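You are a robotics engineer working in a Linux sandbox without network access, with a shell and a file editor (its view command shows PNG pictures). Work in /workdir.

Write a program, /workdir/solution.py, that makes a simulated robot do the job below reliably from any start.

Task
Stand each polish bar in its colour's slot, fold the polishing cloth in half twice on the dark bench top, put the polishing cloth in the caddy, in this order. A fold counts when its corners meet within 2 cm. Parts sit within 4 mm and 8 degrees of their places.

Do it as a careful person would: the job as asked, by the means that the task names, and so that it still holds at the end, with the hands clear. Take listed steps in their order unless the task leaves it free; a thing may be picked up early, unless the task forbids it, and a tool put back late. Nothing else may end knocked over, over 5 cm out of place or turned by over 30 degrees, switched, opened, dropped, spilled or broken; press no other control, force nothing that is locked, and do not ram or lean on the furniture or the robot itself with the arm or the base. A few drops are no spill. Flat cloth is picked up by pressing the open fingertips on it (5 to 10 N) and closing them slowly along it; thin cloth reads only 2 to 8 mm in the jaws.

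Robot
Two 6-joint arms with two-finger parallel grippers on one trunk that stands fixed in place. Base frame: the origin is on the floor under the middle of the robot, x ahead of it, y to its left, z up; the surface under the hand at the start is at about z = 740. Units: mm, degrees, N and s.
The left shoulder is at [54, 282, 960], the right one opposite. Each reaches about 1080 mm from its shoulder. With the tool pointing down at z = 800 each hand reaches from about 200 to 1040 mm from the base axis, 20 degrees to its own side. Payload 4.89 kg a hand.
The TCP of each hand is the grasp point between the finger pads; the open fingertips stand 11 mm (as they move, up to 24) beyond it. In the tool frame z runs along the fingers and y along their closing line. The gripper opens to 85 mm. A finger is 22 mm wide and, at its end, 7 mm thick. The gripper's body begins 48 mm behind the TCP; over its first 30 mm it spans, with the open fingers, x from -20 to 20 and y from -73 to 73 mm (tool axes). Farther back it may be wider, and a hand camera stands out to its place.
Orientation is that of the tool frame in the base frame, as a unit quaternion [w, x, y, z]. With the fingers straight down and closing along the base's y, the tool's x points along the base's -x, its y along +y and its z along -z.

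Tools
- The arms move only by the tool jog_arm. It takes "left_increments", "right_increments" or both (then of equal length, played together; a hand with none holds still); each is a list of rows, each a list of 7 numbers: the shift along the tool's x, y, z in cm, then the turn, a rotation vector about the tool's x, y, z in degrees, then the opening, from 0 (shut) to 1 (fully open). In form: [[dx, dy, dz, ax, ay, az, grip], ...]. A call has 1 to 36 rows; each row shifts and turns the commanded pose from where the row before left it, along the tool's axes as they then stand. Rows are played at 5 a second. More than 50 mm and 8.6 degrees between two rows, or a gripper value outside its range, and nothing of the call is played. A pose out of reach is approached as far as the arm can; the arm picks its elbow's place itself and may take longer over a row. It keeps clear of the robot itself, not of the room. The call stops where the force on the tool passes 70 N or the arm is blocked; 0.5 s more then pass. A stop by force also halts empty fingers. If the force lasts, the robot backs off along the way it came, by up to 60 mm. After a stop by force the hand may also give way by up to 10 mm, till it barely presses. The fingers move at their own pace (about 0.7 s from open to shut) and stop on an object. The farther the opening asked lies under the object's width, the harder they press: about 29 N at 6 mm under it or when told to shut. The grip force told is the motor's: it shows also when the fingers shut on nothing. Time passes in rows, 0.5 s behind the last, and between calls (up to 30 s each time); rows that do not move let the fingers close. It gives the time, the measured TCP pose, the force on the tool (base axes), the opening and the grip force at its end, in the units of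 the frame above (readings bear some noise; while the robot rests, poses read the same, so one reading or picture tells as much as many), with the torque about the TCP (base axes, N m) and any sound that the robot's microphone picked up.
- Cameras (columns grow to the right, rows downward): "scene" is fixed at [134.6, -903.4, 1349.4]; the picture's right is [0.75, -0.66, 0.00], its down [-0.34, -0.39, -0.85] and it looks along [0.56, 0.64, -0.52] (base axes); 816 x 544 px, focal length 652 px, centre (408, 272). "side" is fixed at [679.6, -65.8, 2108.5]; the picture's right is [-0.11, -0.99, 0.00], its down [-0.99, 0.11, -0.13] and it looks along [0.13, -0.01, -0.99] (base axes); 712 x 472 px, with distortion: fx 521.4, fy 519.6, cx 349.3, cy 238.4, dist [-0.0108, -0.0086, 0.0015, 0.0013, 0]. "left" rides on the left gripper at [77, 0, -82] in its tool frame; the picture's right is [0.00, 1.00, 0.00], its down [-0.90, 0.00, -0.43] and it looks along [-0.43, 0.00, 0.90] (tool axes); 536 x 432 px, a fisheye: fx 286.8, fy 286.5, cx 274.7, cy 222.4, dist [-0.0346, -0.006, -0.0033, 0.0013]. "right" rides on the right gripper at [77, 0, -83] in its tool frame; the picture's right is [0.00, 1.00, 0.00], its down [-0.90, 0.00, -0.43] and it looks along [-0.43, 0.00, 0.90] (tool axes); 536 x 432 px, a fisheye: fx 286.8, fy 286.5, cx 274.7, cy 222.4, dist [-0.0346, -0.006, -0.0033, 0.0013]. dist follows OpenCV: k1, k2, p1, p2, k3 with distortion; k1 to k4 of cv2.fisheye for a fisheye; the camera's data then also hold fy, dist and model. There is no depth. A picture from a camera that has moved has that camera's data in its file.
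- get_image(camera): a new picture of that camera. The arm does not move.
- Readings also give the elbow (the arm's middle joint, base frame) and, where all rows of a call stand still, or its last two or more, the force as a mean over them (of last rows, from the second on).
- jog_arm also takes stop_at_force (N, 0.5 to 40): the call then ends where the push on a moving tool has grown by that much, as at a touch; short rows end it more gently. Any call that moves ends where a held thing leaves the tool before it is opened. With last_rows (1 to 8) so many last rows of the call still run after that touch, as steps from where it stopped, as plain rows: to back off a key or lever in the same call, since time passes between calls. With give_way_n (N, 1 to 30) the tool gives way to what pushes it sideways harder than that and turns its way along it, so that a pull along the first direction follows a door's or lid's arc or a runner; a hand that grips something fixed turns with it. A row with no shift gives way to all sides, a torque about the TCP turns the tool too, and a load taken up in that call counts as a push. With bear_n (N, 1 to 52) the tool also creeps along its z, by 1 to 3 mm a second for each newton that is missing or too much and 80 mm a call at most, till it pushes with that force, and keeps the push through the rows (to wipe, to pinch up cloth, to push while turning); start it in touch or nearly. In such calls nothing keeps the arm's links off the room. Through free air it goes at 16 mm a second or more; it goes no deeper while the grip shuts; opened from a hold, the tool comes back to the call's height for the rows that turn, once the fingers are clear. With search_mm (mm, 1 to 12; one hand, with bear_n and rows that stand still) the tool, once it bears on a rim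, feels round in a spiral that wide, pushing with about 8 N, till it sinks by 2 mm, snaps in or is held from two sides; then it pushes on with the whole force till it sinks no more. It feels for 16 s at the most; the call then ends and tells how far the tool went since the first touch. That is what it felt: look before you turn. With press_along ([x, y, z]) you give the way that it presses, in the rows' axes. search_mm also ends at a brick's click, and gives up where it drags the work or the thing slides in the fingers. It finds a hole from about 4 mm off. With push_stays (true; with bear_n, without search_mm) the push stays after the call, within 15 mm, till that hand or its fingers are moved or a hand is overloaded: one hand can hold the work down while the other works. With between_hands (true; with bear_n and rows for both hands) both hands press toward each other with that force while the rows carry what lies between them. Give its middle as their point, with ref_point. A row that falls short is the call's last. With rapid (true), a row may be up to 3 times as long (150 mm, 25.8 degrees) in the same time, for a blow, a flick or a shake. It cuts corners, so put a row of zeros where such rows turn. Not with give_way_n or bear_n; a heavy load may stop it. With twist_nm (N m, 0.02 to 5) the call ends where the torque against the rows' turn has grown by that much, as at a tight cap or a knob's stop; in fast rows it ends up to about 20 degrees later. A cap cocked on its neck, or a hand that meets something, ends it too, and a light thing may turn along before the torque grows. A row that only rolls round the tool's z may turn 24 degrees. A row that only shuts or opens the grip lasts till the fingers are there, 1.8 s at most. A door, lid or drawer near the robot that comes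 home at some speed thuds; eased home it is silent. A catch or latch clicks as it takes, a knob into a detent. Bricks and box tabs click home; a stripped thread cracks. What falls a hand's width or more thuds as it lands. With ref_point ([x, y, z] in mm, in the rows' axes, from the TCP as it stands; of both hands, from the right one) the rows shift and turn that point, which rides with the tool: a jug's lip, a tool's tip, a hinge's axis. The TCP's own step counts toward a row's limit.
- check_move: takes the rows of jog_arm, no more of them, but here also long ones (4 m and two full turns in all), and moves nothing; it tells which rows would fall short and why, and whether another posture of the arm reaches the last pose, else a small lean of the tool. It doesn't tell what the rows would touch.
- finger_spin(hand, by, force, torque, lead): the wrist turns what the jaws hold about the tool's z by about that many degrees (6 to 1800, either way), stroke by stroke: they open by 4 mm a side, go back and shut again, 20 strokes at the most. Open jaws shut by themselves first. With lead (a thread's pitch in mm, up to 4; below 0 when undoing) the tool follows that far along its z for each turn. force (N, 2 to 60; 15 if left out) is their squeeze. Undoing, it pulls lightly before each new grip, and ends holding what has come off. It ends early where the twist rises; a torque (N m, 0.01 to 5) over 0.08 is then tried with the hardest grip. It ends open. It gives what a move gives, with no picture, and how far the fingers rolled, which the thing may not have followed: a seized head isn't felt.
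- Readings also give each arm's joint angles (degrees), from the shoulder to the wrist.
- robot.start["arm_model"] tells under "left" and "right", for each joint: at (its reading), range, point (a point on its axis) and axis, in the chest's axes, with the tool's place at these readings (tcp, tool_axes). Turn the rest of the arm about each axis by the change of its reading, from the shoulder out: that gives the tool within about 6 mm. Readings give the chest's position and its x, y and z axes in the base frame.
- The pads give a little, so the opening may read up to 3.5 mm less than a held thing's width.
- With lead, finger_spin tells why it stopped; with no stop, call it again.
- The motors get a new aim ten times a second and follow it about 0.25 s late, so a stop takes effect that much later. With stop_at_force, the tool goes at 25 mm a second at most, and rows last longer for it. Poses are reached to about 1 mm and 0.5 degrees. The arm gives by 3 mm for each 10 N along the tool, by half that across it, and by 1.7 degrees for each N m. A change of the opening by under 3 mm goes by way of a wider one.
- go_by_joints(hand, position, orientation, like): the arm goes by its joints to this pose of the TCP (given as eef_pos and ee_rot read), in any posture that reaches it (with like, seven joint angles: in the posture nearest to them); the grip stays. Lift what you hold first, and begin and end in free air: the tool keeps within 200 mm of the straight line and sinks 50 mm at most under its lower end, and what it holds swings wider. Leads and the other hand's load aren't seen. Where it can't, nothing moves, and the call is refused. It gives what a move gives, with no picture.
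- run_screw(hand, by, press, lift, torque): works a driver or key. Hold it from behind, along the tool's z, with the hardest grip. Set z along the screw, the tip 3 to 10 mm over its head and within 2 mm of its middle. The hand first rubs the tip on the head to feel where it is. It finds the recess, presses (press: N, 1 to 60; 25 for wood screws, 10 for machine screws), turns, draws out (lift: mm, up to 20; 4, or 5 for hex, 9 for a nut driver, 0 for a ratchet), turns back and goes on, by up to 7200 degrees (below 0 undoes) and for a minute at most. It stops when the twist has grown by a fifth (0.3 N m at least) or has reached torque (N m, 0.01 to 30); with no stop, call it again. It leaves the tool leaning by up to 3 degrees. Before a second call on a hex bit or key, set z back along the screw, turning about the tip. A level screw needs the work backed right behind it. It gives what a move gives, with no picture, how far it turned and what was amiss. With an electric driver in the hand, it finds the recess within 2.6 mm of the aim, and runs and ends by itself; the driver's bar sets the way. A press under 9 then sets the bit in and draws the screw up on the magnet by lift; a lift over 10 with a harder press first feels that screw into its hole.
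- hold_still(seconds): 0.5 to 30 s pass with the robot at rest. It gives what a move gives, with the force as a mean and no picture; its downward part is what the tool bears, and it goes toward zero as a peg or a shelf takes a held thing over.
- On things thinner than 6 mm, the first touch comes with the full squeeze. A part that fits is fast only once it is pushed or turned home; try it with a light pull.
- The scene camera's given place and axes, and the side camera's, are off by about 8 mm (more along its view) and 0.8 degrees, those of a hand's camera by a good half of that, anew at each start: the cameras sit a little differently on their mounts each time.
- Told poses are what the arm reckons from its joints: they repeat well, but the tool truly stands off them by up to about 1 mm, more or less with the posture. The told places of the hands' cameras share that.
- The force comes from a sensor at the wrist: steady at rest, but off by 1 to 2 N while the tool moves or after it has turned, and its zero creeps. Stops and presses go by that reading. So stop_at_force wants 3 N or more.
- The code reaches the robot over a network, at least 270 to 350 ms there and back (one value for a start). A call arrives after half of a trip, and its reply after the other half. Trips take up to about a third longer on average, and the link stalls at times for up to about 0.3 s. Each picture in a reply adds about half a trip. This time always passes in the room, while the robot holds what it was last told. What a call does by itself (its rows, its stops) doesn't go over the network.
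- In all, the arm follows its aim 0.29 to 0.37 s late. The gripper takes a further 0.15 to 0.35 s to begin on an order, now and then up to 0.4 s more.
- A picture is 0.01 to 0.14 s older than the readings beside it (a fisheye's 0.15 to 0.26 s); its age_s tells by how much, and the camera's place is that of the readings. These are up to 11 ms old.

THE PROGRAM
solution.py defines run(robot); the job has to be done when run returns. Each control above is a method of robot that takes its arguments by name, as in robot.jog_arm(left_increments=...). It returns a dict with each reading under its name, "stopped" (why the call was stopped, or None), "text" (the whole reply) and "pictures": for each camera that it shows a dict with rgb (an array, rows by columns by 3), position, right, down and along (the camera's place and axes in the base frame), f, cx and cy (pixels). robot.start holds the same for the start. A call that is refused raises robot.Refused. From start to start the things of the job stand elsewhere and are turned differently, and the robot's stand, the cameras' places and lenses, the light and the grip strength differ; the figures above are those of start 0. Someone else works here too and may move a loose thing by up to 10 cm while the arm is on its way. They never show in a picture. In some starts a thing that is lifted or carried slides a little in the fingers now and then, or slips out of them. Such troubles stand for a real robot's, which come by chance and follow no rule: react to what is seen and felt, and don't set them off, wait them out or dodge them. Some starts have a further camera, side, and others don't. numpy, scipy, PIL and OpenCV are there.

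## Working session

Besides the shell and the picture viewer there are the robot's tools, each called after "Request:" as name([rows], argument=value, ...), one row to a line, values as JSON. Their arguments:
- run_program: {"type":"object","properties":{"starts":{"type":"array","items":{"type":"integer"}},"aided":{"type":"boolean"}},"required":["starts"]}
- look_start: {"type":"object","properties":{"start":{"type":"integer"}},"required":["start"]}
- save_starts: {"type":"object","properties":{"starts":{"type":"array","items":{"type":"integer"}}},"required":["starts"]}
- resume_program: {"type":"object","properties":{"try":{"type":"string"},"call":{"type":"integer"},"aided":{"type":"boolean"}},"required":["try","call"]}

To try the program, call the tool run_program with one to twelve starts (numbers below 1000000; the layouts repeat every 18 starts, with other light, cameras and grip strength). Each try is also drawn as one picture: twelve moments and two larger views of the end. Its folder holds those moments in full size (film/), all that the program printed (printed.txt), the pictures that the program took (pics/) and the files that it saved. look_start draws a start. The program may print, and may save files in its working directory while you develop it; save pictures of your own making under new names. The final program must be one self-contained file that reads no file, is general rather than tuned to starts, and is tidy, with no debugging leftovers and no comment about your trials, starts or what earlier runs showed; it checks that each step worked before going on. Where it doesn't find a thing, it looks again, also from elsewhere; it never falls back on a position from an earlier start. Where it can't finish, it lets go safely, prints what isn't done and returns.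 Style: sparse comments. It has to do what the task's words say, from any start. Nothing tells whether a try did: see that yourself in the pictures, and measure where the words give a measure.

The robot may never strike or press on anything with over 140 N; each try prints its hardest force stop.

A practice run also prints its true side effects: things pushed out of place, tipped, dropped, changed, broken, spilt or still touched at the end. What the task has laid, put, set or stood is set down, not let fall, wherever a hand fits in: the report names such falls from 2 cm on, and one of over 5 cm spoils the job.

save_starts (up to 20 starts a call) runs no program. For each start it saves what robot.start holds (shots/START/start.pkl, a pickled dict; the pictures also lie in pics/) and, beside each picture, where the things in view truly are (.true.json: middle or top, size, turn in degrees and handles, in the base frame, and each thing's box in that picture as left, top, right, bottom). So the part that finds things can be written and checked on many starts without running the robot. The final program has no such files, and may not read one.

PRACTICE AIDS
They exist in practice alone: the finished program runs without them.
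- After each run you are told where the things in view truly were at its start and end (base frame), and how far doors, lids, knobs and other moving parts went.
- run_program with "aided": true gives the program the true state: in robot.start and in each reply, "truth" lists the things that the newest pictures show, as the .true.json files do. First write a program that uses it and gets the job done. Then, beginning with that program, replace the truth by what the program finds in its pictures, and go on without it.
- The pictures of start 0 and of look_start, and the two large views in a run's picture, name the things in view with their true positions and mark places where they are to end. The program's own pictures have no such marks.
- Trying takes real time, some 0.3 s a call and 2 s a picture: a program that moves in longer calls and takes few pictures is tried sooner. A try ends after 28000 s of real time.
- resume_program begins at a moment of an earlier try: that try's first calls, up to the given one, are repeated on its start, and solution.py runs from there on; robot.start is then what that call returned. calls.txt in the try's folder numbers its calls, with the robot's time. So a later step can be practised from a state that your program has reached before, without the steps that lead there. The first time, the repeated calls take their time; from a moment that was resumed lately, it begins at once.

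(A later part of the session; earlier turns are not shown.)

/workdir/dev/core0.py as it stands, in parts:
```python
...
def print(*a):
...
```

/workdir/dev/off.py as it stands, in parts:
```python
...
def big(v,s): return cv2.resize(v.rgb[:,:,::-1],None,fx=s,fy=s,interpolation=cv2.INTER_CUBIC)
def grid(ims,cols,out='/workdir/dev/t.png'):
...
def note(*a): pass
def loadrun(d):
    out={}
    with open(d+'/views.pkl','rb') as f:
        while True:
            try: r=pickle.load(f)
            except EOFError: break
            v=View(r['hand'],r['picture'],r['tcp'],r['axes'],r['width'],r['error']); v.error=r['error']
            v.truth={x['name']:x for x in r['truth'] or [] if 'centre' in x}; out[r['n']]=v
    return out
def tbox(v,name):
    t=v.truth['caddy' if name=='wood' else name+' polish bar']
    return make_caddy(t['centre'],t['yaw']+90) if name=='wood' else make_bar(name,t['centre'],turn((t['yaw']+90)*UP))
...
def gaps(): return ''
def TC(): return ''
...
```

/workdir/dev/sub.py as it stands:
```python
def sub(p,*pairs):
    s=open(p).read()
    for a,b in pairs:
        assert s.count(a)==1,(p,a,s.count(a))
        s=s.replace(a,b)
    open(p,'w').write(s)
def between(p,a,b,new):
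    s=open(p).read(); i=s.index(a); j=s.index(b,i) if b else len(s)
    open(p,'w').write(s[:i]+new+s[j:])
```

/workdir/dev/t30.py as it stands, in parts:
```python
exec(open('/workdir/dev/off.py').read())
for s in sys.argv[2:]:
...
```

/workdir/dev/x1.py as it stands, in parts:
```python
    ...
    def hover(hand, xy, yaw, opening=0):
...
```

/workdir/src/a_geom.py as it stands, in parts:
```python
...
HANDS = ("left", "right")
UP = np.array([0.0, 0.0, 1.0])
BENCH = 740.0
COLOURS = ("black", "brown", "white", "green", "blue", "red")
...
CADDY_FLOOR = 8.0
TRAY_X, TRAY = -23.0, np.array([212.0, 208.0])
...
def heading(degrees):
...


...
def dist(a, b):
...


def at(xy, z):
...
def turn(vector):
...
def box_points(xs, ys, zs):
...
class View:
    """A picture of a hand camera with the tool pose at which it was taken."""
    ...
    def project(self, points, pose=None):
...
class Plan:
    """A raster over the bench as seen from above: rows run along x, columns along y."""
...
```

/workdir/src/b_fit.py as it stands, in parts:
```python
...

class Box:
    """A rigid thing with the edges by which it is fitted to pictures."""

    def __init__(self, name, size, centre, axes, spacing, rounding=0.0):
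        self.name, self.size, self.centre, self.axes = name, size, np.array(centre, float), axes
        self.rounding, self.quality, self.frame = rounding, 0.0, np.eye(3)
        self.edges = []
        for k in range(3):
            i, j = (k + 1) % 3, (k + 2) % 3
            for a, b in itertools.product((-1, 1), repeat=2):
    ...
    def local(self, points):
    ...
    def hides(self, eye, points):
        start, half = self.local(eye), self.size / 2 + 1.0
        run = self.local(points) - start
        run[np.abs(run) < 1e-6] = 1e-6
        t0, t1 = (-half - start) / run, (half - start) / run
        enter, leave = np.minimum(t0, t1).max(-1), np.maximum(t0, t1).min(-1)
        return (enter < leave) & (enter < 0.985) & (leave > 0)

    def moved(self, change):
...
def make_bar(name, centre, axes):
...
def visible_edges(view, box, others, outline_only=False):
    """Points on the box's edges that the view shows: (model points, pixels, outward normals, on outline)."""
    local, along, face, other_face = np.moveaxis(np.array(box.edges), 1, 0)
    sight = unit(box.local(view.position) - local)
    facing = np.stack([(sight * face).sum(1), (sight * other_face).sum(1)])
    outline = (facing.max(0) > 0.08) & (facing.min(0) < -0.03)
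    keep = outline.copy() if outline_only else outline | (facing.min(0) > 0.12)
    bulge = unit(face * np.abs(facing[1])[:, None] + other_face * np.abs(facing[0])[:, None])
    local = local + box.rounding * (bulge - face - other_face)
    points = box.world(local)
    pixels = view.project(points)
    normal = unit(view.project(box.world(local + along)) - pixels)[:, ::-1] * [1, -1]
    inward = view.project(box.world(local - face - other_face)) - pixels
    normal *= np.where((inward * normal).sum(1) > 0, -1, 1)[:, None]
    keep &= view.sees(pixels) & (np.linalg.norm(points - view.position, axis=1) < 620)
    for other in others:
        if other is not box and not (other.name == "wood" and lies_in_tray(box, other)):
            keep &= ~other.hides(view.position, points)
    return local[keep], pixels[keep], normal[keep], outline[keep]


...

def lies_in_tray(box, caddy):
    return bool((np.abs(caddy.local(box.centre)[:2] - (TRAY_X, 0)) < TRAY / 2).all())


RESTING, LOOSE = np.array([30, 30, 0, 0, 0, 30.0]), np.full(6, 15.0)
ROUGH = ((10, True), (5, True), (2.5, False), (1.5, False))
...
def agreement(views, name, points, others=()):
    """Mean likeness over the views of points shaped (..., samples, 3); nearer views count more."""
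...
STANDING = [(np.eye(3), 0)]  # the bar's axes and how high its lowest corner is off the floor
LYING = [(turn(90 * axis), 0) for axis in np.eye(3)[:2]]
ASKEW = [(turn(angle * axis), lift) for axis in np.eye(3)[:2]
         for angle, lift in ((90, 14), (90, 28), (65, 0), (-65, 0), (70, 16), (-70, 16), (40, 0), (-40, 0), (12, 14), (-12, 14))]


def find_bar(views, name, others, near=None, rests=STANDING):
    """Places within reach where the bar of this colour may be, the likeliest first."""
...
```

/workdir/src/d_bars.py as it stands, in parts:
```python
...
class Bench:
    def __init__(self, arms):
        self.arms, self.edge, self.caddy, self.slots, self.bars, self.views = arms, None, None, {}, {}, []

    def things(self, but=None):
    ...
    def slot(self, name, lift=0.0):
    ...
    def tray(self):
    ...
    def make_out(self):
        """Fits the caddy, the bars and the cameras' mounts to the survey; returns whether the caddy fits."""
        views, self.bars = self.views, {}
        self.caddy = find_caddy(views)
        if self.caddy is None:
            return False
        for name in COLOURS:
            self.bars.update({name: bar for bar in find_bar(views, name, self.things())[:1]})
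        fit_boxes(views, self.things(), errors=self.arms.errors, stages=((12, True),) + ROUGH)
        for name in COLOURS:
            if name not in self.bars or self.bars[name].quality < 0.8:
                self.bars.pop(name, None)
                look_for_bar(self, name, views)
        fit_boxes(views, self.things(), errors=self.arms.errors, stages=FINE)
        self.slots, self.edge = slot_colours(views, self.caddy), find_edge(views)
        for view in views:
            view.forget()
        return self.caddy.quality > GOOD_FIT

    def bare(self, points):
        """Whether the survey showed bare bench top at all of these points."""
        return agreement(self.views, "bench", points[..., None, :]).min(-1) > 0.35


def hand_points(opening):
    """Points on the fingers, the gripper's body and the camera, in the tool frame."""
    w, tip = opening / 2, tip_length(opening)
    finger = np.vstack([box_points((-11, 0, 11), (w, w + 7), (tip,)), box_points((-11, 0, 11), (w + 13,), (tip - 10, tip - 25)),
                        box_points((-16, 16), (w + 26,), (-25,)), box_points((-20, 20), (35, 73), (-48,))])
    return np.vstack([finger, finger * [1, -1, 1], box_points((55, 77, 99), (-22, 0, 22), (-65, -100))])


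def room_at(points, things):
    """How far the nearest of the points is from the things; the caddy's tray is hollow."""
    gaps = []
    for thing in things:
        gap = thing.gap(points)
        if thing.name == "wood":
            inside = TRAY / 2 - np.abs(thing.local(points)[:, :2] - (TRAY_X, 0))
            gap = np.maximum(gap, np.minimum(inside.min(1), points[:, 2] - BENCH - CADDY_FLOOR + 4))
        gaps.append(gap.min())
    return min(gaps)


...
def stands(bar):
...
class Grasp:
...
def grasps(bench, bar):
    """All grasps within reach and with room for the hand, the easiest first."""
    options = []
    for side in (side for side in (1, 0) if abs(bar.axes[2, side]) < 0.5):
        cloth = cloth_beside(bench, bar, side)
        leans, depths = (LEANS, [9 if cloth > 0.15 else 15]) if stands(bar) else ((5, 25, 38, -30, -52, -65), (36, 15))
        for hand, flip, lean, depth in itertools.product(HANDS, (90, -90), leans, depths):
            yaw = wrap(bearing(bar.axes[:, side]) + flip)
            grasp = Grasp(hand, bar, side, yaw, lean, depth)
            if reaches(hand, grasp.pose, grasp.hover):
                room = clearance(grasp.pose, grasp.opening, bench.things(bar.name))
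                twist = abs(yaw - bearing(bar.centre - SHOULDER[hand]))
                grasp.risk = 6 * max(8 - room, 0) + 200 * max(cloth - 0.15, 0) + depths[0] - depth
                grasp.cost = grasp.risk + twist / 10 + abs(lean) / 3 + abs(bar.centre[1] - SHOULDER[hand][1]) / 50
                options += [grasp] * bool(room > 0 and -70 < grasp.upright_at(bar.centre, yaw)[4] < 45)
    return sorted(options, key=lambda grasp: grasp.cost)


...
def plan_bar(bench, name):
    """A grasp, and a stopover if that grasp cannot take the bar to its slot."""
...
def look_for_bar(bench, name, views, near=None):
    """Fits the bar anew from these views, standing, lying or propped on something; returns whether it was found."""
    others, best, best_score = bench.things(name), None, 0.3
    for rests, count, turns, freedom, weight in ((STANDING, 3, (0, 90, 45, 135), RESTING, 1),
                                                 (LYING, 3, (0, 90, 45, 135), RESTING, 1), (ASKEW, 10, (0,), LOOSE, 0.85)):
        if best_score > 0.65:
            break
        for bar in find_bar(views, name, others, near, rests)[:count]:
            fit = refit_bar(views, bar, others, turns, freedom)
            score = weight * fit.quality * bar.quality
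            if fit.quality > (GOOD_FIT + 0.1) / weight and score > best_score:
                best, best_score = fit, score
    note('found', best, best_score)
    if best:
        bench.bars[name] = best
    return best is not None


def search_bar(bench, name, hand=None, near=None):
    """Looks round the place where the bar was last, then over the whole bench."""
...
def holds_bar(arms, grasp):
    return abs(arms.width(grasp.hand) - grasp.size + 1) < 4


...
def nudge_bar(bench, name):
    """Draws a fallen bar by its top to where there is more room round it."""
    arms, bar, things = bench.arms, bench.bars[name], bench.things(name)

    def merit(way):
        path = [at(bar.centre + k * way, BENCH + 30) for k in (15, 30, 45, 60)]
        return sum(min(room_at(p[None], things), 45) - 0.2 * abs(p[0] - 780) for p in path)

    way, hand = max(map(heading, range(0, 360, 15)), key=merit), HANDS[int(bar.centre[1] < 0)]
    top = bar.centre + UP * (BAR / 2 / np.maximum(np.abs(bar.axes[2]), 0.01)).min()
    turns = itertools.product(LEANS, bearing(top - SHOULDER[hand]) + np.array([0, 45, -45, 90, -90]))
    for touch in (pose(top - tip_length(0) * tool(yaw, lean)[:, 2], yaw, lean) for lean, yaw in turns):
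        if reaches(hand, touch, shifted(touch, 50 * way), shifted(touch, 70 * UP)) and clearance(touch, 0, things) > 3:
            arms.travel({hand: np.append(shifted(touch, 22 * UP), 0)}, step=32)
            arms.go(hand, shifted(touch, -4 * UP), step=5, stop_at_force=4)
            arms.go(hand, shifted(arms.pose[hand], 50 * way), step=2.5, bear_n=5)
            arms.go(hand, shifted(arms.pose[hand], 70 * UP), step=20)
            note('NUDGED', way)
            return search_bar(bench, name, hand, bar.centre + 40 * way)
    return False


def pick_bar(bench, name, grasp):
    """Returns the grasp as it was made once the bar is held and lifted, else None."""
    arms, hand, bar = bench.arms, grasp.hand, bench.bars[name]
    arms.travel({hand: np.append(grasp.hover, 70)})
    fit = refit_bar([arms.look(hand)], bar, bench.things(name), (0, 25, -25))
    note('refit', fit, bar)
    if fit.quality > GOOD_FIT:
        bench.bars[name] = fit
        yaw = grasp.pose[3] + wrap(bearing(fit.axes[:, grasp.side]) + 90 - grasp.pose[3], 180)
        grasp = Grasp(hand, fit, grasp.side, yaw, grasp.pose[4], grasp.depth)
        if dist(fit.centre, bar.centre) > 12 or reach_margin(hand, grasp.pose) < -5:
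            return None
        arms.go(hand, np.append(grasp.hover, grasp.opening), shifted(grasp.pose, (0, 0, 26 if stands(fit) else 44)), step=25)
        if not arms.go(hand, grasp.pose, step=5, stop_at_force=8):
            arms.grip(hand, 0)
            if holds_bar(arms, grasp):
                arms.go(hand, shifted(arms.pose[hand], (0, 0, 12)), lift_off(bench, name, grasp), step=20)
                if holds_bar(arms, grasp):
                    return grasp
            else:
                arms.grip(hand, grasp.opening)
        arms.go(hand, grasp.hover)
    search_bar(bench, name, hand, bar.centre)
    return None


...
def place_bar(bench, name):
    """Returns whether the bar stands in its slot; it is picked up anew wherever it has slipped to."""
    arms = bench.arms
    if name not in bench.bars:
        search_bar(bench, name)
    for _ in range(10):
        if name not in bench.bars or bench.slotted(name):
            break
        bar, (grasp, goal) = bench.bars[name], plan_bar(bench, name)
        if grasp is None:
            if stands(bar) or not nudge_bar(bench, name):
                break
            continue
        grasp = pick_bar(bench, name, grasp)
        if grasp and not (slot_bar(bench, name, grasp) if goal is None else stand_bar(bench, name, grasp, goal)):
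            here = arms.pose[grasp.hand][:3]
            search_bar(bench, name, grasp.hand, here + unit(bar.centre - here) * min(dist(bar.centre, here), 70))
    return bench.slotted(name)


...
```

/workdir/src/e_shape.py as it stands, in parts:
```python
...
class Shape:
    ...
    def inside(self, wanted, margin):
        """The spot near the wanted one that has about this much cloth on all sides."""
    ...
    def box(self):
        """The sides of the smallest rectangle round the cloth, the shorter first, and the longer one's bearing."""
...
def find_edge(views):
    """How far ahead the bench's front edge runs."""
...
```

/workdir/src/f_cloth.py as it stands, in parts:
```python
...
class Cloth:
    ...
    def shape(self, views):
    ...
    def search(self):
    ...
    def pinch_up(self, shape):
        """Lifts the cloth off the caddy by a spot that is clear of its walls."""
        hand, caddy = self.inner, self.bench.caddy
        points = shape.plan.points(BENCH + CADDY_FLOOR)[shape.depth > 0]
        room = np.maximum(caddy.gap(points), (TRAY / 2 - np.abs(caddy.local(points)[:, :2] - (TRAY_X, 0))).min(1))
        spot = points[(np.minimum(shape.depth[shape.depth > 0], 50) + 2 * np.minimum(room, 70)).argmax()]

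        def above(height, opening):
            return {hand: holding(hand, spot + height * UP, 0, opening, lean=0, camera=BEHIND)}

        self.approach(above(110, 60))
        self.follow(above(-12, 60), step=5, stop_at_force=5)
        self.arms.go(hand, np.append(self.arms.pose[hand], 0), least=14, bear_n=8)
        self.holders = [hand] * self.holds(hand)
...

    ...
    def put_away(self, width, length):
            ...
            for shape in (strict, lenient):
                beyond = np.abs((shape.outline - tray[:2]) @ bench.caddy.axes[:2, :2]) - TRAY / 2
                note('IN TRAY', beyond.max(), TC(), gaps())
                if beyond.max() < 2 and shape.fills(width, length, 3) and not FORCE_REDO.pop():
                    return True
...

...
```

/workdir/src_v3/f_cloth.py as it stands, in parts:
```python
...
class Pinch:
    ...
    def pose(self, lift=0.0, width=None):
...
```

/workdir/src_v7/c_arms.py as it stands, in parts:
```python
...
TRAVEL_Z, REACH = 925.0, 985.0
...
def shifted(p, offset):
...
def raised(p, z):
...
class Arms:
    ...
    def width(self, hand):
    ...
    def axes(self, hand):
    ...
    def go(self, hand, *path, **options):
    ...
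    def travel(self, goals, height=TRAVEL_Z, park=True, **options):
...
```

```bash
cd /workdir; cat > dev/drep.py <<'P'
import sys,glob,re
for d in sorted(glob.glob(f'/workdir/runs/{sys.argv[1]}_start*')):
    if len(sys.argv)>2 and d.split('start')[-1] not in sys.argv[2:]: continue
    print('==',d.split('start')[-1]); n=0; out=[]
    for l in open(d+'/log.txt').read().split('\n'):
        m=re.match(r'\[(\d+)\]',l); n=m[1] if m else n
        if m and 'left the tool' in l: out.append(f'slip@{n}')
        if m and ('blocked' in l or 'passed' in l): out.append(f'BLOCK@{n}')
        l=l.strip()[2:] if l.strip().startswith('#') else ''
        if l.startswith('====='): out.append('\n '+l[6:]+f'@{n}')
        if l.startswith('DROP'): out.append('DROP'+l.split()[2]+f'@{n}')
        if l.startswith('found'):
            m=re.search(r'\[(.*?)\] yaw\S+ q(\S+)(?: E\[(.*?)\].*tilt(\S+))?',l)
            out.append('f:-' if not m else 'f(%s q%s e%.0f t%s)'%(','.join(x.split('.')[0].strip() for x in m[1].split(',')),m[2][1:],max(abs(float(x)) for x in (m[3] or '0').split(',')),m[4]))
        if l.startswith('refit'): out.append('r'+re.search(r' q(\S+)',l)[1][1:])
        if l.startswith('hold'): out.append('h')
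        if l.startswith('short'): out.append('s'+l.split()[1].split('.')[0])
        if l.startswith(('NUDGED','RELOC','UNTANG')): out.append(l[:5]+f'@{n}')
    print(' '.join(out).replace('h h','h')[:2600])
P
python3 dev/drep.py 030
```

```text
== 3000

 black@18 r.00 DROP3@28 f(881,-371,766 q.87 e1 t90) r.89 h r.00 h s-0 
 brown@59 r.00 h r.95 DROP2@82 f(885,-407,766 q.93 e1 t90) NUDGE@90 f(845,-382,766 q.95 e1 t90) r.89 h r.95 h s13 
 white@121 r.99 DROP4@131 f(791,-241,766 q.94 e2 t90) NUDGE@139 f(779,-287,766 q.93 e0 t90) r.99 h r.00 h s13 
 green@170 r.82 h r.97 DROP0@193 f(654,-238,758 q.91 e1 t90) r.99 f(649,-186,758 q.96 e0 t90) r.87 h r.99 h s12 
 blue@235 r.97 DROP1@245 f(876,-265,761 q.91 e1 t90) r.92 h r.99 h s14 
 red@276 r.00 h r.99 DROP5@299 f(787,-237,766 q.91 e1 t90) NUDGE@307 f(778,-251,766 q.98 e2 t90) r.99 h r.00 h s14
== 3001
f(659,-520,777 q.95 e1 t0) 
 black@18 r.00 DROP4@28 f(807,-356,766 q.00 e0 t90) r.99 h UNTAN@46 r.00 h s-0 
 brown@61 r.00 DROP5@71 f:- f(737,-501,785 q.91 e1 t0) r.89 h s13 
 white@107 r.00 DROP0@117 f(777,-361,766 q.87 e1 t90) r.00 h r.00 h s13 
 green@148 r.80 DROP3@158 f(1024,-387,777 q.66 e82 t0) r.00 f:- f:- f:- 
 blue@204 r.83 DROP1@214 f(855,-580,753 q.96 e1 t90) r.84 h r.93 h s27 h s0 
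 red@249 r.99 DROP2@259 f(854,-331,766 q.88 e0 t90) NUDGE@267 f(812,-354,766 q.00 e0 t90) r.96 h r.95 h s11 f:- f:- f(953,-332,785 q.65 e0 t180) 
 black@340 
 brown@340 
 white@340 
 green@340 f:- f:- 
 blue@376 
 red@376 
 black@378 
 brown@378 
 white@378 
 green@378 f:- f:- 
 blue@414 
 red@414 f:- f:- f(953,-332,785 q.67 e0 t180)
== 3002

 black@18 r.00 DROP3@28 f(881,-374,766 q.88 e1 t90) r.99 h r.00 h s26 h s-0 
 brown@63 r.99 DROP4@73 f(746,-401,785 q.89 e0 t0) r.93 h s13 
 white@91 r.99 DROP5@101 f(784,-237,766 q.99 e0 t90) NUDGE@109 f(785,-258,766 q.91 e0 t90) r.00 h r.00 slip@133 f(752,-107,777 q.97 e1 t180) r.97 h s13 
 green@151 r.83 slip@158 f(719,82,777 q.99 e0 t0) r.83 DROP2@172 f(820,-408,766 q.94 e1 t90) NUDGE@180 f(787,-373,766 q.99 e0 t90) r.99 h r.96 h s12 
 blue@211 r.00 DROP1@221 f(768,-374,761 q.91 e1 t90) r.95 h r.99 h s27 h s10 
 red@256 r.99 DROP0@266 f(774,-387,766 q.85 e0 t90) r.97 h r.96 h s14
== 3003
f(899,208,777 q.99 e0 t0) 
 black@18 r.00 slip@25 f(785,-74,758 q.00 e1 t90) r.00 UNTAN@37 h r.99 DROP2@55 f(872,-229,766 q.81 e1 t90) NUDGE@63 f(830,-253,766 q.00 e1 t90) r.00 h r.00 h s0 
 brown@94 r.80 h r.99 DROP5@117 f(789,-400,785 q.91 e1 t0) r.71 h s14 
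 white@135 r.57 DROP4@145 f(801,-275,756 q.78 e11 t90) r.22 f(796,-273,763 q.74 e6 t90) r.41 f(796,-273,763 q.75 e6 t90) r.49 f(800,-275,755 q.80 e10 t90) r.32 f(791,-273,761 q.70 e1 t90) NUDGE@177 f(790,-324,766 q.65 e5 t90) NUDGE@185 f(790,-361,766 q.64 e5 t90) NUDGE@193 f(794,-324,768 q.80 e8 t90) NUDGE@201 f:- f(653,644,758 q.75 e933 t90) r.62 f:- f(792,-287,761 q.78 e1 t90) 
 green@252 r.97 DROP1@262 f(830,-157,752 q.90 e1 t90) r.86 slip@274 f(750,-109,777 q.99 e2 t180) r.99 h s-0 
 blue@292 r.87 DROP0@302 f(700,-400,758 q.97 e1 t90) r.96 h r.95 slip@327 f(925,-391,766 q.97 e2 t90) NUDGE@334 f(877,-391,766 q.99 e2 t90) NUDGE@342 f(829,-391,766 q.00 e1 t90) NUDGE@350 f(802,-364,766 q.87 e1 t90) r.83 h r.96 h s12 
 red@381 r.00 h r.99 DROP3@404 f:- f:- f:- f:- f(1001,-371,785 q.73 e2 t0) 
 black@468 
 brown@468 
 white@468 f(654,644,758 q.76 e932 t90) r.59 f:- f(792,-287,761 q.81 e0 t90) NUDGE@519 f(794,-334,767 q.75 e6 t90) NUDGE@527 f:- f(655,646,755 q.78 e951 t90) r.64 f:- f(792,-303,761 q.86 e1 t90) NUDGE@582 f(804,-250,752 q.79 e12 t90) r.28 f:- f(654,643,758 q.75 e900 t90) r.67 f:- f(651,625,777 q.61 e881 t90) r.00 f:- f(793,-254,761 q.75 e1 t90) NUDGE@667 f(793,-302,761 q.62 e1 t90) NUDGE@675 f:- f(654,644,758 q.75 e898 t90) 
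 green@697 
 blue@697 
 red@697 f:- f:- f:- f(1017,-367,783 q.75 e15 t0) 
 black@757 
 brown@757 
 white@757 f(792,-253,761 q.79 e1 t90) NUDGE@779 f(799,-303,763 q.79 e5 t90) r.52 f(794,-300,761 q.70 e1 t90) NUDGE@796 f(798,-346,766 q.74 e5 t90) r.45 f(794,-349,761 q.73 e1 t90) NUDGE@810 f(797,-301,768 q.78 e8 t90) NUDGE@818 f:- f(653,644,758 q.66 e908 t90) r.66 f:- f(653,645,758 q.75 e909 t90) r.71 f:- f(654,644,758 q.84 e908 t90) r.61 f:- f(654,643,758 q.76 e908 t90) r.59 f:- f(653,644,758 q.75 e908 t90) 
 green@956 
 blue@956 BLOCK@957 NUDGE@960 f(1002,-371,785 q.89 e2 t0) 
 red@964 f(930,-355,766 q.96 e2 t90) r.95 slip@988 f(930,-355,766 q.97 e1 t90) r.88 slip@1000 f(851,-401,766 q.92 e1 t90) NUDGE@1008 f(805,-388,766 q.89 e1 t90) r.87 h r.00 h s27 h s12
== 3004

 black@18 r.00 DROP3@28 f(881,-375,766 q.88 e2 t90) r.89 slip@38 f(882,-376,766 q.88 e2 t90) r.93 slip@50 f(746,-463,772 q.93 e2 t64) r.85 f(745,-465,771 q.93 e1 t63) r.88 h r.97 h s0 
 brown@92 r.96 h r.00 slip@112 f(758,151,777 q.99 e1 t0) r.78 slip@123 f(751,144,777 q.99 e1 t0) r.92 DROP1@137 f(770,-156,753 q.94 e1 t90) r.00 f(770,-156,753 q.90 e1 t90) r.83 f(770,-156,753 q.88 e1 t90) r.00 f(770,-156,753 q.88 e1 t90) r.96 f(770,-156,753 q.91 e1 t90) r.98 f(770,-156,753 q.87 e1 t90) r.96 f(770,-156,753 q.88 e1 t90) 
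 white@195 r.00 DROP4@205 f(751,-362,761 q.94 e2 t90) NUDGE@213 f(776,-319,761 q.98 e2 t90) r.95 h r.05 f(742,-64,753 q.91 e1 t90) r.96 h r.21 f(743,-69,753 q.93 e1 t90) r.99 slip@263 f(746,-70,753 q.92 e1 t90) r.96 h r.15 f(744,-62,753 q.95 e2 t90) r.97 slip@294 f(745,-69,753 q.95 e2 t90) 
 green@299 r.91 DROP0@309 f(779,-324,766 q.98 e2 t90) r.97 h r.88 h s0 
 blue@340 r.92 DROP2@350 f(841,-233,766 q.80 e1 t90) NUDGE@358 f(798,-258,766 q.00 e1 t90) r.97 slip@368 f(798,-258,766 q.99 e1 t90) r.00 h r.56 h s8 f(884,-372,785 q.95 e2 t0) r.99 h s27 h s13 
 red@422 r.93 h r.96 DROP5@445 f(783,-260,761 q.98 e1 t90) r.00 h r.58 h s11 
 black@478 
 brown@478 f(771,-158,753 q.84 e2 t90) r.88 h r.58 h s10 
 white@524 f(745,-68,753 q.90 e1 t90) r.99 h r.99 h s13 
 green@570 
 blue@570 
 red@570
== 3005
f(656,80,777 q.99 e1 t0) 
 black@18 r.00 UNTAN@25 DROP2@30 f(827,-186,779 q.97 e0 t66) r.99 f(826,-189,777 q.99 e1 t66) r.98 h r.00 h s-0 
 brown@72 r.00 DROP4@82 f(754,-313,761 q.84 e1 t90) r.92 h r.96 h s12 
 white@113 r.00 DROP0@123 f(648,-309,758 q.99 e0 t90) r.00 h r.96 h s12 
 green@154 r.92 DROP5@164 f(730,-362,813 q.97 e0 t0) r.99 h s13 
 blue@182 r.02 f(770,-111,777 q.99 e0 t0) r.91 DROP3@198 f(868,-309,766 q.99 e1 t90) r.00 h r.87 h s13 
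 red@229 r.93 DROP1@239 f(816,-323,760 q.92 e1 t90) r.92 h r.00 h s12
```

```bash
cd /workdir; L(){ awk -v a=$2 -v b=$3 '/^\[/{split($1,x,/[][]/); n=x[2]+0} n>=a&&n<=b' runs/030_start$1/log.txt | grep -v " look " | sed 's/t=[0-9]*\/[0-9]* //; s/, /,/g' | cut -c1-175; echo; }; L 3004 143 151; L 3004 222 243; L 3005 36 43; L 3004 56 62
```

```text
   # refit brown[770.6,-155.4,753.0] yaw0.1 q1.00 E[0.6,0.6,0.0],0.1,tilt90 brown[770.8,-156.6,753.0] yaw-0.0 q0.94 E[0.8,-0.6,0.0],-0.0,tilt90
[144] r n=3 p=[770.5,-132.1,810.3] F=[-4.8,1.0,-0.4] w=52.5 gf=0.0  
[145] r n=9 p=[771.0,-131.8,796.2] F=[-0.4,-0.1,0.5] w=52.5 gf=0.1 {'stop_at_force': 8} stopped in row 6 (right hand): the force on the tool changed by as muc
[146] r n=2 p=[769.7,-131.7,856.1] F=[-0.4,0.1,-0.2] w=52.5 gf=0.1  
[147] r n=23 p=[682.3,-141.2,960.0] F=[5.1,-1.5,-0.4] w=83.5 gf=0.0  
[149] r n=10 p=[713.5,-225.5,960.2] F=[2.4,0.3,0.5] w=83.5 gf=0.1  
   # found brown[770.6,-156.6,753.0] yaw-0.1 q0.90 E[0.6,-0.6,0.0],-0.1,tilt90 0.57
[151] r n=16 p=[770.1,-133.8,855.9] F=[0.0,0.0,-0.4] w=70.5 gf=0.0  

[222] r n=1 p=[774.2,-333.7,777.3] F=[0.2,0.2,0.6] w=36.0 gf=42.4  
[223] r n=5 p=[773.9,-332.8,866.4] F=[0.6,0.3,-1.2] w=36.0 gf=43.3  
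[224] r n=20 p=[761.5,-226.4,939.8] F=[3.6,-1.9,-3.0] w=36.0 gf=42.8  
[225] r n=20 p=[750.3,-126.1,838.5] F=[7.8,-1.6,-5.3] w=36.0 gf=42.8  
   # hold white[750.6,-110.0,820.3] yaw0.1 q0.83 E[0.6,0.0,-2.7],0.1,tilt180 [-2.4,0.3,1.6]
   # hold white[750.3,-110.4,822.0] yaw0.1 q1.00 E[0.3,-0.4,-1.0],0.1,tilt180 [-1.0,-0.0,0.4]
[227] r n=3 p=[750.1,-126.3,818.4] F=[0.8,-1.1,26.4] w=36.0 gf=42.7  
[228] r n=6 p=[750.7,-125.6,818.3] F=[-0.2,1.6,3.7] w=36.0 gf=42.5 {'stop_at_force': 5} stopped in row 2 (right hand): the force on the tool changed by as muc
[229] r n=1 p=[749.7,-127.1,817.1] F=[0.0,-0.3,0.0] w=51.9 gf=0.0  
[230] r n=3 p=[749.8,-126.6,842.2] F=[0.0,0.1,-0.4] w=51.9 gf=0.2  
[231] r n=2 p=[749.3,-126.3,925.1] F=[0.5,-0.1,-0.2] w=51.9 gf=0.0  
[232] r n=24 p=[748.3,-110.0,882.9] F=[-4.2,-1.3,2.8] w=70.5 gf=0.0  
   # refit white[749.2,-93.1,777.5] yaw16.8 q0.05 E[7.2,-30.1,24.5],-87.2,tilt90 white[750.0,-110.0,777.5] yaw0.0 q0.00 E[8.0,-47.0,24.5],76.0,tilt90
[234] r n=6 p=[660.3,-101.2,959.3] F=[-3.4,-1.4,2.4] w=84.7 gf=0.0  
[236] r n=10 p=[697.4,-182.1,960.7] F=[-6.6,0.5,3.2] w=84.7 gf=0.0  
   # found white[742.0,-64.0,753.0] yaw14.1 q0.91 E[-0.0,-1.0,0.0],-89.9,tilt90 0.64
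[238] r n=12 p=[746.8,-79.2,859.2] F=[-8.4,1.8,3.8] w=69.9 gf=0.1  
   # refit white[741.9,-63.8,753.0] yaw13.9 q0.96 E[-0.1,-0.8,0.0],89.9,tilt90 white[742.0,-64.0,753.0] yaw14.1 q0.91 E[-0.0,-1.0,0.0],-89.9,tilt90
[240] r n=3 p=[745.0,-78.7,812.5] F=[-8.2,2.0,4.2] w=51.9 gf=0.0  
[241] r n=9 p=[746.3,-79.1,768.1] F=[0.2,0.4,0.3] w=51.9 gf=0.1 {'stop_at_force': 8} 
[242] r n=1 p=[746.3,-79.2,768.2] F=[-0.2,0.2,0.2] w=36.0 gf=42.1  
[243] r n=5 p=[745.6,-78.3,859.0] F=[0.0,-0.3,-1.5] w=36.0 gf=42.4  

   # refit black[826.9,-186.7,779.0] yaw150.8 q0.99 E[-0.1,0.3,0.0],-29.2,tilt66 black[827.3,-186.5,779.0] yaw150.9 q0.97 E[0.3,0.5,0.0],-29.1,tilt66
[37] r n=3 p=[830.6,-179.4,844.8] F=[3.4,-5.5,0.5] w=52.1 gf=0.0  
[38] r n=9 p=[830.7,-179.2,800.9] F=[0.0,0.2,0.1] w=52.1 gf=0.0 {'stop_at_force': 8} 
[39] r n=1 p=[831.0,-179.9,803.5] F=[-0.4,-1.1,4.8] w=39.7 gf=35.9  
[40] r n=1 p=[830.6,-180.1,805.7] F=[0.4,-0.1,0.0] w=52.1 gf=0.1  
[41] r n=3 p=[830.9,-179.8,886.5] F=[0.4,0.0,-0.4] w=52.1 gf=0.1  
[42] r n=16 p=[739.3,-166.5,959.7] F=[-4.4,3.9,-1.8] w=85.2 gf=0.1  

   # refit black[745.7,-463.2,772.4] yaw26.5 q0.85 E[-0.3,-1.2,0.4],26.5,tilt64 black[746.2,-463.5,772.4] yaw26.4 q0.93 E[0.2,-1.5,0.4],26.4,tilt64
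[57] r n=3 p=[738.6,-449.6,836.6] F=[2.6,-1.7,-1.3] w=52.5 gf=0.0  
[58] r n=9 p=[739.0,-448.9,792.7] F=[-0.2,-0.3,0.3] w=52.5 gf=0.1 {'stop_at_force': 8} 
[59] r n=1 p=[738.4,-449.5,792.9] F=[0.3,0.1,0.2] w=40.0 gf=42.3  
[60] r n=1 p=[738.4,-449.5,792.9] F=[0.3,0.4,0.2] w=52.8 gf=0.1  
[61] r n=3 p=[739.4,-449.5,882.2] F=[-0.2,-0.2,-0.2] w=52.8 gf=0.0  
[62] r n=10 p=[671.7,-413.4,959.4] F=[-1.2,1.3,-0.2] w=85.3 gf=0.0  
```

```bash
cd /workdir; cat > dev/t35.py <<'P'
exec(open('/workdir/dev/off.py').read())
ims=[]
for s,name,ns in ((3003,'white',(147,150,152,171,173)),(3004,'white',(220,228,235)),(3004,'brown',(143,)),(3003,'red',(408,)),(3001,'green',(161,))):
    V=loadrun(f'runs/030_start{s}')
    for n in ns:
        k=min(V,key=lambda k:abs(k-n)); v=V[k]; t=v.truth.get(name+' polish bar')
        c=v.project(np.array(t['centre']))*2 if t else np.array([536,432.])
        im=cv2.getRectSubPix(big(v,2),(300,300),tuple(c.tolist()))[::-1,::-1].copy(); cv2.putText(im,f'{s} {k}',(3,16),0,.55,(0,255,0),2); ims.append(im)
grid(ims,6)
P
python3 dev/t35.py
```

```text
bash: 30494 Killed                     python3 dev/t35.py
```

View /workdir/dev/t.png

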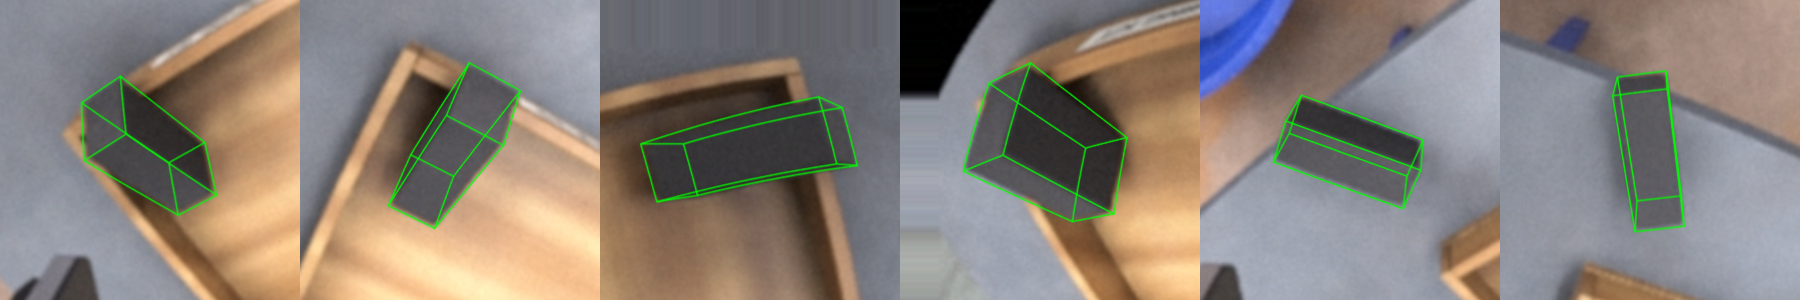

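```bash
cd /workdir; python3 - <<'P'
exec(open('dev/sub.py').read())
sub('dev/off.py',("def loadrun(d):","def loadrun(d,only=None):"),("            v=View(r['hand'],r['picture']","            if only is not None and r['n'] not in only: continue\n            v=View(r['hand'],r['picture']"))
P
cat > dev/t35.py <<'P'
exec(open('/workdir/dev/off.py').read())
ims=[]
for s,name,lo,hi in ((3003,'white',146,157),(3003,'white',178,182),(3003,'red',405,409),(3001,'green',159,163)):
    V=loadrun(f'runs/030_start{s}',range(lo,hi+1))
    for k,v in V.items():
        t=v.truth.get(name+' polish bar')
        c=v.project(np.array(t['centre']))*2 if t else np.array([536,432.])
        im=cv2.getRectSubPix(big(v,2),(300,300),tuple(c.tolist()))[::-1,::-1].copy(); cv2.putText(im,f'{s} {k}',(3,16),0,.55,(0,255,0),2); ims.append(im)
grid(ims,6)
P
python3 dev/t35.py
```

```text
(no output)
```

View /workdir/dev/t.png

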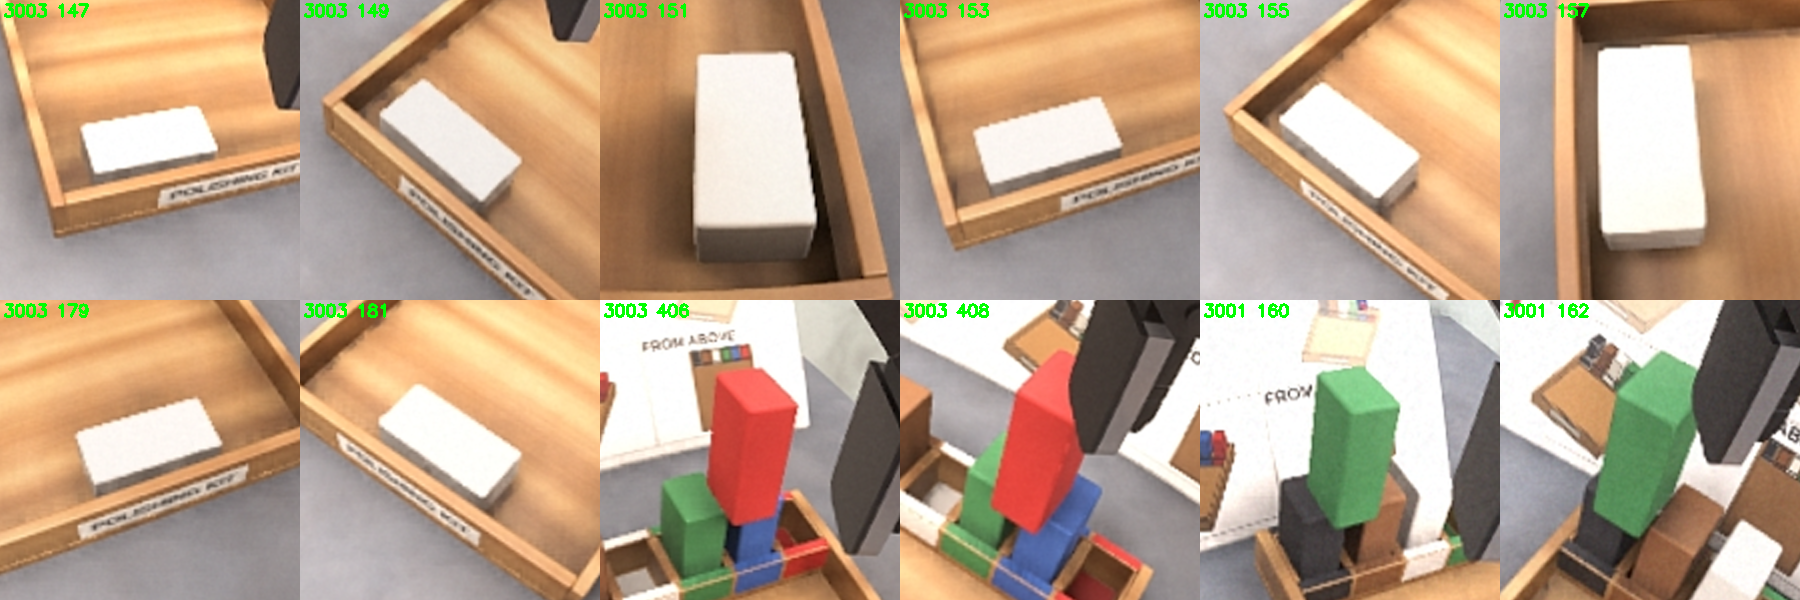

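```bash
cd /workdir; python3 - <<'P'
exec(open('dev/sub.py').read())
sub('src/b_fit.py',
('''        return (enter < leave) & (enter < 0.985) & (leave > 0)
''','''        hidden = (enter < leave) & (enter < 0.985) & (leave > 0)
        if self.name == "wood":
            hidden &= np.minimum(tray_room(start + run), tray_room(start + enter[..., None] * run)) < 0
        return hidden
'''),
('''class Box:
''','''def tray_room(local):
    """How far points in the caddy's frame are inside the walls of its tray."""
    return (TRAY / 2 - np.abs(local[..., :2] - (TRAY_X, 0))).min(-1)


class Box:
'''),
('''        if other is not box and not (other.name == "wood" and lies_in_tray(box, other)):
''','''        if other is not box:
'''),
('''def lies_in_tray(box, caddy):
    return bool((np.abs(caddy.local(box.centre)[:2] - (TRAY_X, 0)) < TRAY / 2).all())


''',''),
('''ASKEW = [(turn(angle * axis), lift) for axis in np.eye(3)[:2]
         for angle, lift in ((90, 14), (90, 28), (65, 0), (-65, 0), (70, 16), (-70, 16), (40, 0), (-40, 0), (12, 14), (-12, 14))]
''','''ASKEW = [(turn(sign * angle * axis), lift) for axis in np.eye(3)[:2] for sign in (1, -1)
         for angle, lift in ((65, 0), (70, 16), (40, 0), (12, 14))]
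ASKEW += [(rest, lift) for rest, _ in STANDING + LYING for lift in (14, 28, 75)]
'''))
sub('src/f_cloth.py',("(TRAY / 2 - np.abs(caddy.local(points)[:, :2] - (TRAY_X, 0))).min(1))","tray_room(caddy.local(points)))"),
("                beyond = np.abs((shape.outline - tray[:2]) @ bench.caddy.axes[:2, :2]) - TRAY / 2\n                note('IN TRAY', beyond.max(), TC(), gaps())\n                if beyond.max() < 2 and",
 "                room = tray_room((shape.outline - bench.caddy.centre[:2]) @ bench.caddy.axes[:2, :2]).min()\n                note('IN TRAY', -room, TC(), gaps())\n                if room > -2 and"))
open('src/e_shape.py','a').write('''

def find_ends(views, edge):
    """Between which two y the bench top runs."""
    points = Plan((edge + 12, -1000), (edge + 100, 1000), 10).points(BENCH).swapaxes(0, 1)
    total = np.cumsum(agreement(views, "bench", points) - 0.15)
    last = (total - np.minimum.accumulate(total)).argmax()
    return points[[total[:last + 1].argmin(), last], 0, 1]
''')
sub('src/d_bars.py',
('''        self.arms, self.edge, self.caddy, self.slots, self.bars, self.views = arms, None, None, {}, {}, []
''','''        self.arms, self.edge, self.ends, self.caddy = arms, None, None, None
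        self.slots, self.bars, self.views, self.balked = {}, {}, [], []
'''),
('''        for name in COLOURS:
            if name not in self.bars or self.bars[name].quality < 0.8:''','''        self.edge = find_edge(views)
        self.ends = find_ends(views, self.edge)
        for name in COLOURS:
            if name not in self.bars or self.bars[name].quality < 0.8:'''),
('''    def bare(self, points):''','''    def bears(self, bar):
        return bar.centre[0] > self.edge - 8 and self.ends[0] - 10 < bar.centre[1] < self.ends[1] + 10

    def bare(self, points):'''),
("for bar in find_bar(views, name, others, near, rests)[:count]:","for bar in list(filter(bench.bears, find_bar(views, name, others, near, rests)))[:count]:"),
('''    """Points on the fingers, the gripper's body and the camera, in the tool frame."""''','''    """Points on the fingers, the gripper's body, the wrist and the camera, in the tool frame."""'''),
('''    return np.vstack([finger, finger * [1, -1, 1], box_points((55, 77, 99), (-22, 0, 22), (-65, -100))])
''','''    wrist = [at(46 * heading(angle), z) for angle in range(0, 360, 30) for z in range(-85, -260, -20)]
    return np.vstack([finger, finger * [1, -1, 1], wrist, box_points((55, 77, 99), (-22, 0, 22), (-65, -100))])
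'''),
('''            inside = TRAY / 2 - np.abs(thing.local(points)[:, :2] - (TRAY_X, 0))
            gap = np.maximum(gap, np.minimum(inside.min(1), points[:, 2] - BENCH - CADDY_FLOOR + 4))
''','''            gap = np.maximum(gap, np.minimum(tray_room(thing.local(points)), points[:, 2] - BENCH - CADDY_FLOOR + 4))
'''),
('''                grasp.cost = grasp.risk''','''                grasp.risk += 40 * sum(dist(grasp.pose, p) < 12 for p in bench.balked)
                grasp.cost = grasp.risk'''),
("    return abs(arms.width(grasp.hand) - grasp.size + 1) < 4","    return abs(arms.width(grasp.hand) - grasp.size - 1) < 6"),
('''        arms.go(hand, grasp.hover)
    search_bar(bench, name, hand, bar.centre)
''','''        if arms.pose[hand][2] < grasp.hover[2] - 10:
            bench.balked.append(grasp.pose)
        arms.go(hand, grasp.hover)
    search_bar(bench, name, hand, bar.centre)
'''),
('''            if stands(bar) or not nudge_bar(bench, name):''','''            if stands(bar) or dist(bar.centre, bench.slot(name)) < 25 or not nudge_bar(bench, name):'''),
)
between('src/d_bars.py','    def merit(way):','    top = bar.centre + UP','''    def merit(way):
        path = [at(bar.centre + k * way, BENCH + 30) for k in (15, 30, 45, 60)]
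        if bench.caddy.gap(at(bar.centre, BENCH + 30)) == 0:
            return -dist(path[-1], bench.tray())
        return sum(min(room_at(p[None], things), 70) - 0.2 * abs(p[0] - 780) - 2 * max(bench.edge + 45 - p[0], 0) for p in path)

    way, hand = max(map(heading, range(0, 360, 15)), key=merit), HANDS[int(bar.centre[1] < 0)]
''')
sub('src/d_bars.py',
('''            arms.travel({hand: np.append(shifted(touch, 22 * UP), 0)}, step=32)
''','''            arms.travel({hand: np.append(raised(shifted(touch, 22 * UP), TRAVEL_Z), 0)})
'''),
('''            arms.go(hand, shifted(touch, -4 * UP), step=5, stop_at_force=4)
            arms.go(hand, shifted(arms.pose[hand], 50 * way), step=2.5, bear_n=5)
            arms.go(hand, shifted(arms.pose[hand], 70 * UP), step=20)
''','''            arms.go(hand, shifted(touch, -4 * UP), step=5, stop_at_force=4)
            if arms.pose[hand][2] < touch[2] + 10:
                arms.go(hand, shifted(arms.pose[hand], 55 * way), step=2.5, bear_n=5)
            arms.go(hand, shifted(arms.pose[hand], 70 * UP), step=20)
'''),
("shifted(touch, 50 * way), shifted(touch, 70 * UP))","shifted(touch, 55 * way), raised(touch, TRAVEL_Z))"))
P
cat > dev/t36.py <<'P'
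exec(open('/workdir/dev/off.py').read())
def note(*a):
    if a[0]=='found' and SHOW: print('   ',a[1] and (a[1].centre.round(1).tolist(),a[1].axes[2].round(2).tolist(),round(a[1].quality,2)),round(a[2],2))
for s in range(3000,3006):
    SHOW=False
    class A: errors={h:np.zeros(6) for h in HANDS}
    b=Bench(A); V=loadrun(f'runs/030_start{s}',range(19)); b.views=list(V.values())[:12]; b.make_out(); SHOW=True
    print(s,b.edge,b.ends,'centre',b.caddy.centre[1].round()+330,[round(x.quality,2) for x in b.bars.values()])
    for name,ns,others in {3003:[('white',(147,149),2),('white',(153,155),2),('white',(179,181),2),('white',(187,189),2),('white',(195,197),2),('red',(406,408),5)],3001:[('green',(160,162),3)]}.get(s,[]):
        vs=list(loadrun(f'runs/030_start{s}',ns).values()); t=np.array(vs[0].truth[name+' polish bar']['centre'])
        b.bars={n:make_bar(n,b.slot(n),b.caddy.axes) for n in COLOURS[:others] if n!=name}; t0=time.time()
        print('  ',name,t); look_for_bar(b,name,vs,t+(20,20,0))
        if name in b.bars:
            g,goal=plan_bar(b,name); print('      ',g and g.pose.round(),goal is not None and goal.round(),round(time.time()-t0,1))
P
python3 dev/t36.py; python3 - <<'P'
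import glob,os
g=[l.split()[0] for l in open('/workdir/runs/029_start2021/calls.txt') if 'get_image' in l]
p=sorted(int(os.path.basename(x)[:3]) for x in glob.glob('/workdir/runs/029_start2021/pics/*.png') if int(os.path.basename(x)[:3]))
print(len(g),len(p),[(a,b) for a,b in zip(p,g) if 395<a<410])
P
```

```text
3000 596.0 [-590.  600.] centre 10.0 [1.0, 0.97, 0.92, 0.98, 0.97, 0.99]
3001 596.0 [-690.  510.] centre -90.0 [1.0, 0.92, 0.97, 0.98, 1.0, 0.95]
   green [ 943. -343.  860.]
    ([942.6, -343.1, 860.7], [0.01, 0.0, 1.0], 0.95) 0.75
       [ 940. -343.  906.   -0.    8.    0.] False 4.3
3002 595.0 [-600.  600.] centre 10.0 [0.99, 0.98, 0.95, 0.97, 0.98, 0.99]
3003 646.0 [-590.  600.] centre 11.0 [1.0, 0.95, 0.98, 0.97, 0.98, 0.98]
   white [ 791. -275.  761.]
    ([791.4, -273.7, 761.0], [0.0, 1.0, 0.0], 0.74) 0.43
       None False 2.1
   white [ 791. -275.  761.]
    ([791.6, -273.9, 761.0], [0.0, 1.0, 0.0], 0.9) 0.54
       None False 2.5
   white [ 791. -324.  761.]
    ([791.0, -323.1, 761.0], [0.0, 1.0, 0.0], 0.8) 0.43
       None False 2.8
   white [ 791. -365.  761.]
    ([792.4, -364.1, 761.0], [0.0, 1.0, 0.0], 0.83) 0.48
       None False 2.6
   white [ 791. -325.  761.]
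    ([791.7, -323.9, 761.0], [0.0, 1.0, 0.0], 0.94) 0.47
       None False 2.3
   red [ 990. -359.  860.]
    ([990.1, -358.0, 861.4], [-0.0, -0.0, 1.0], 0.99) 0.76
       [ 986. -358.  906.   -2.   14.    0.] False 2.8
3004 595.5 [-600.  600.] centre 8.0 [0.97, 0.85, 0.91, 0.99, 0.99, 0.95]
3005 595.5 [-540.  660.] centre 60.0 [0.97, 0.92, 0.98, 0.95, 0.99, 0.99]
106 106 [(397, '347'), (398, '348'), (404, '354'), (406, '356'), (407, '357')]
```

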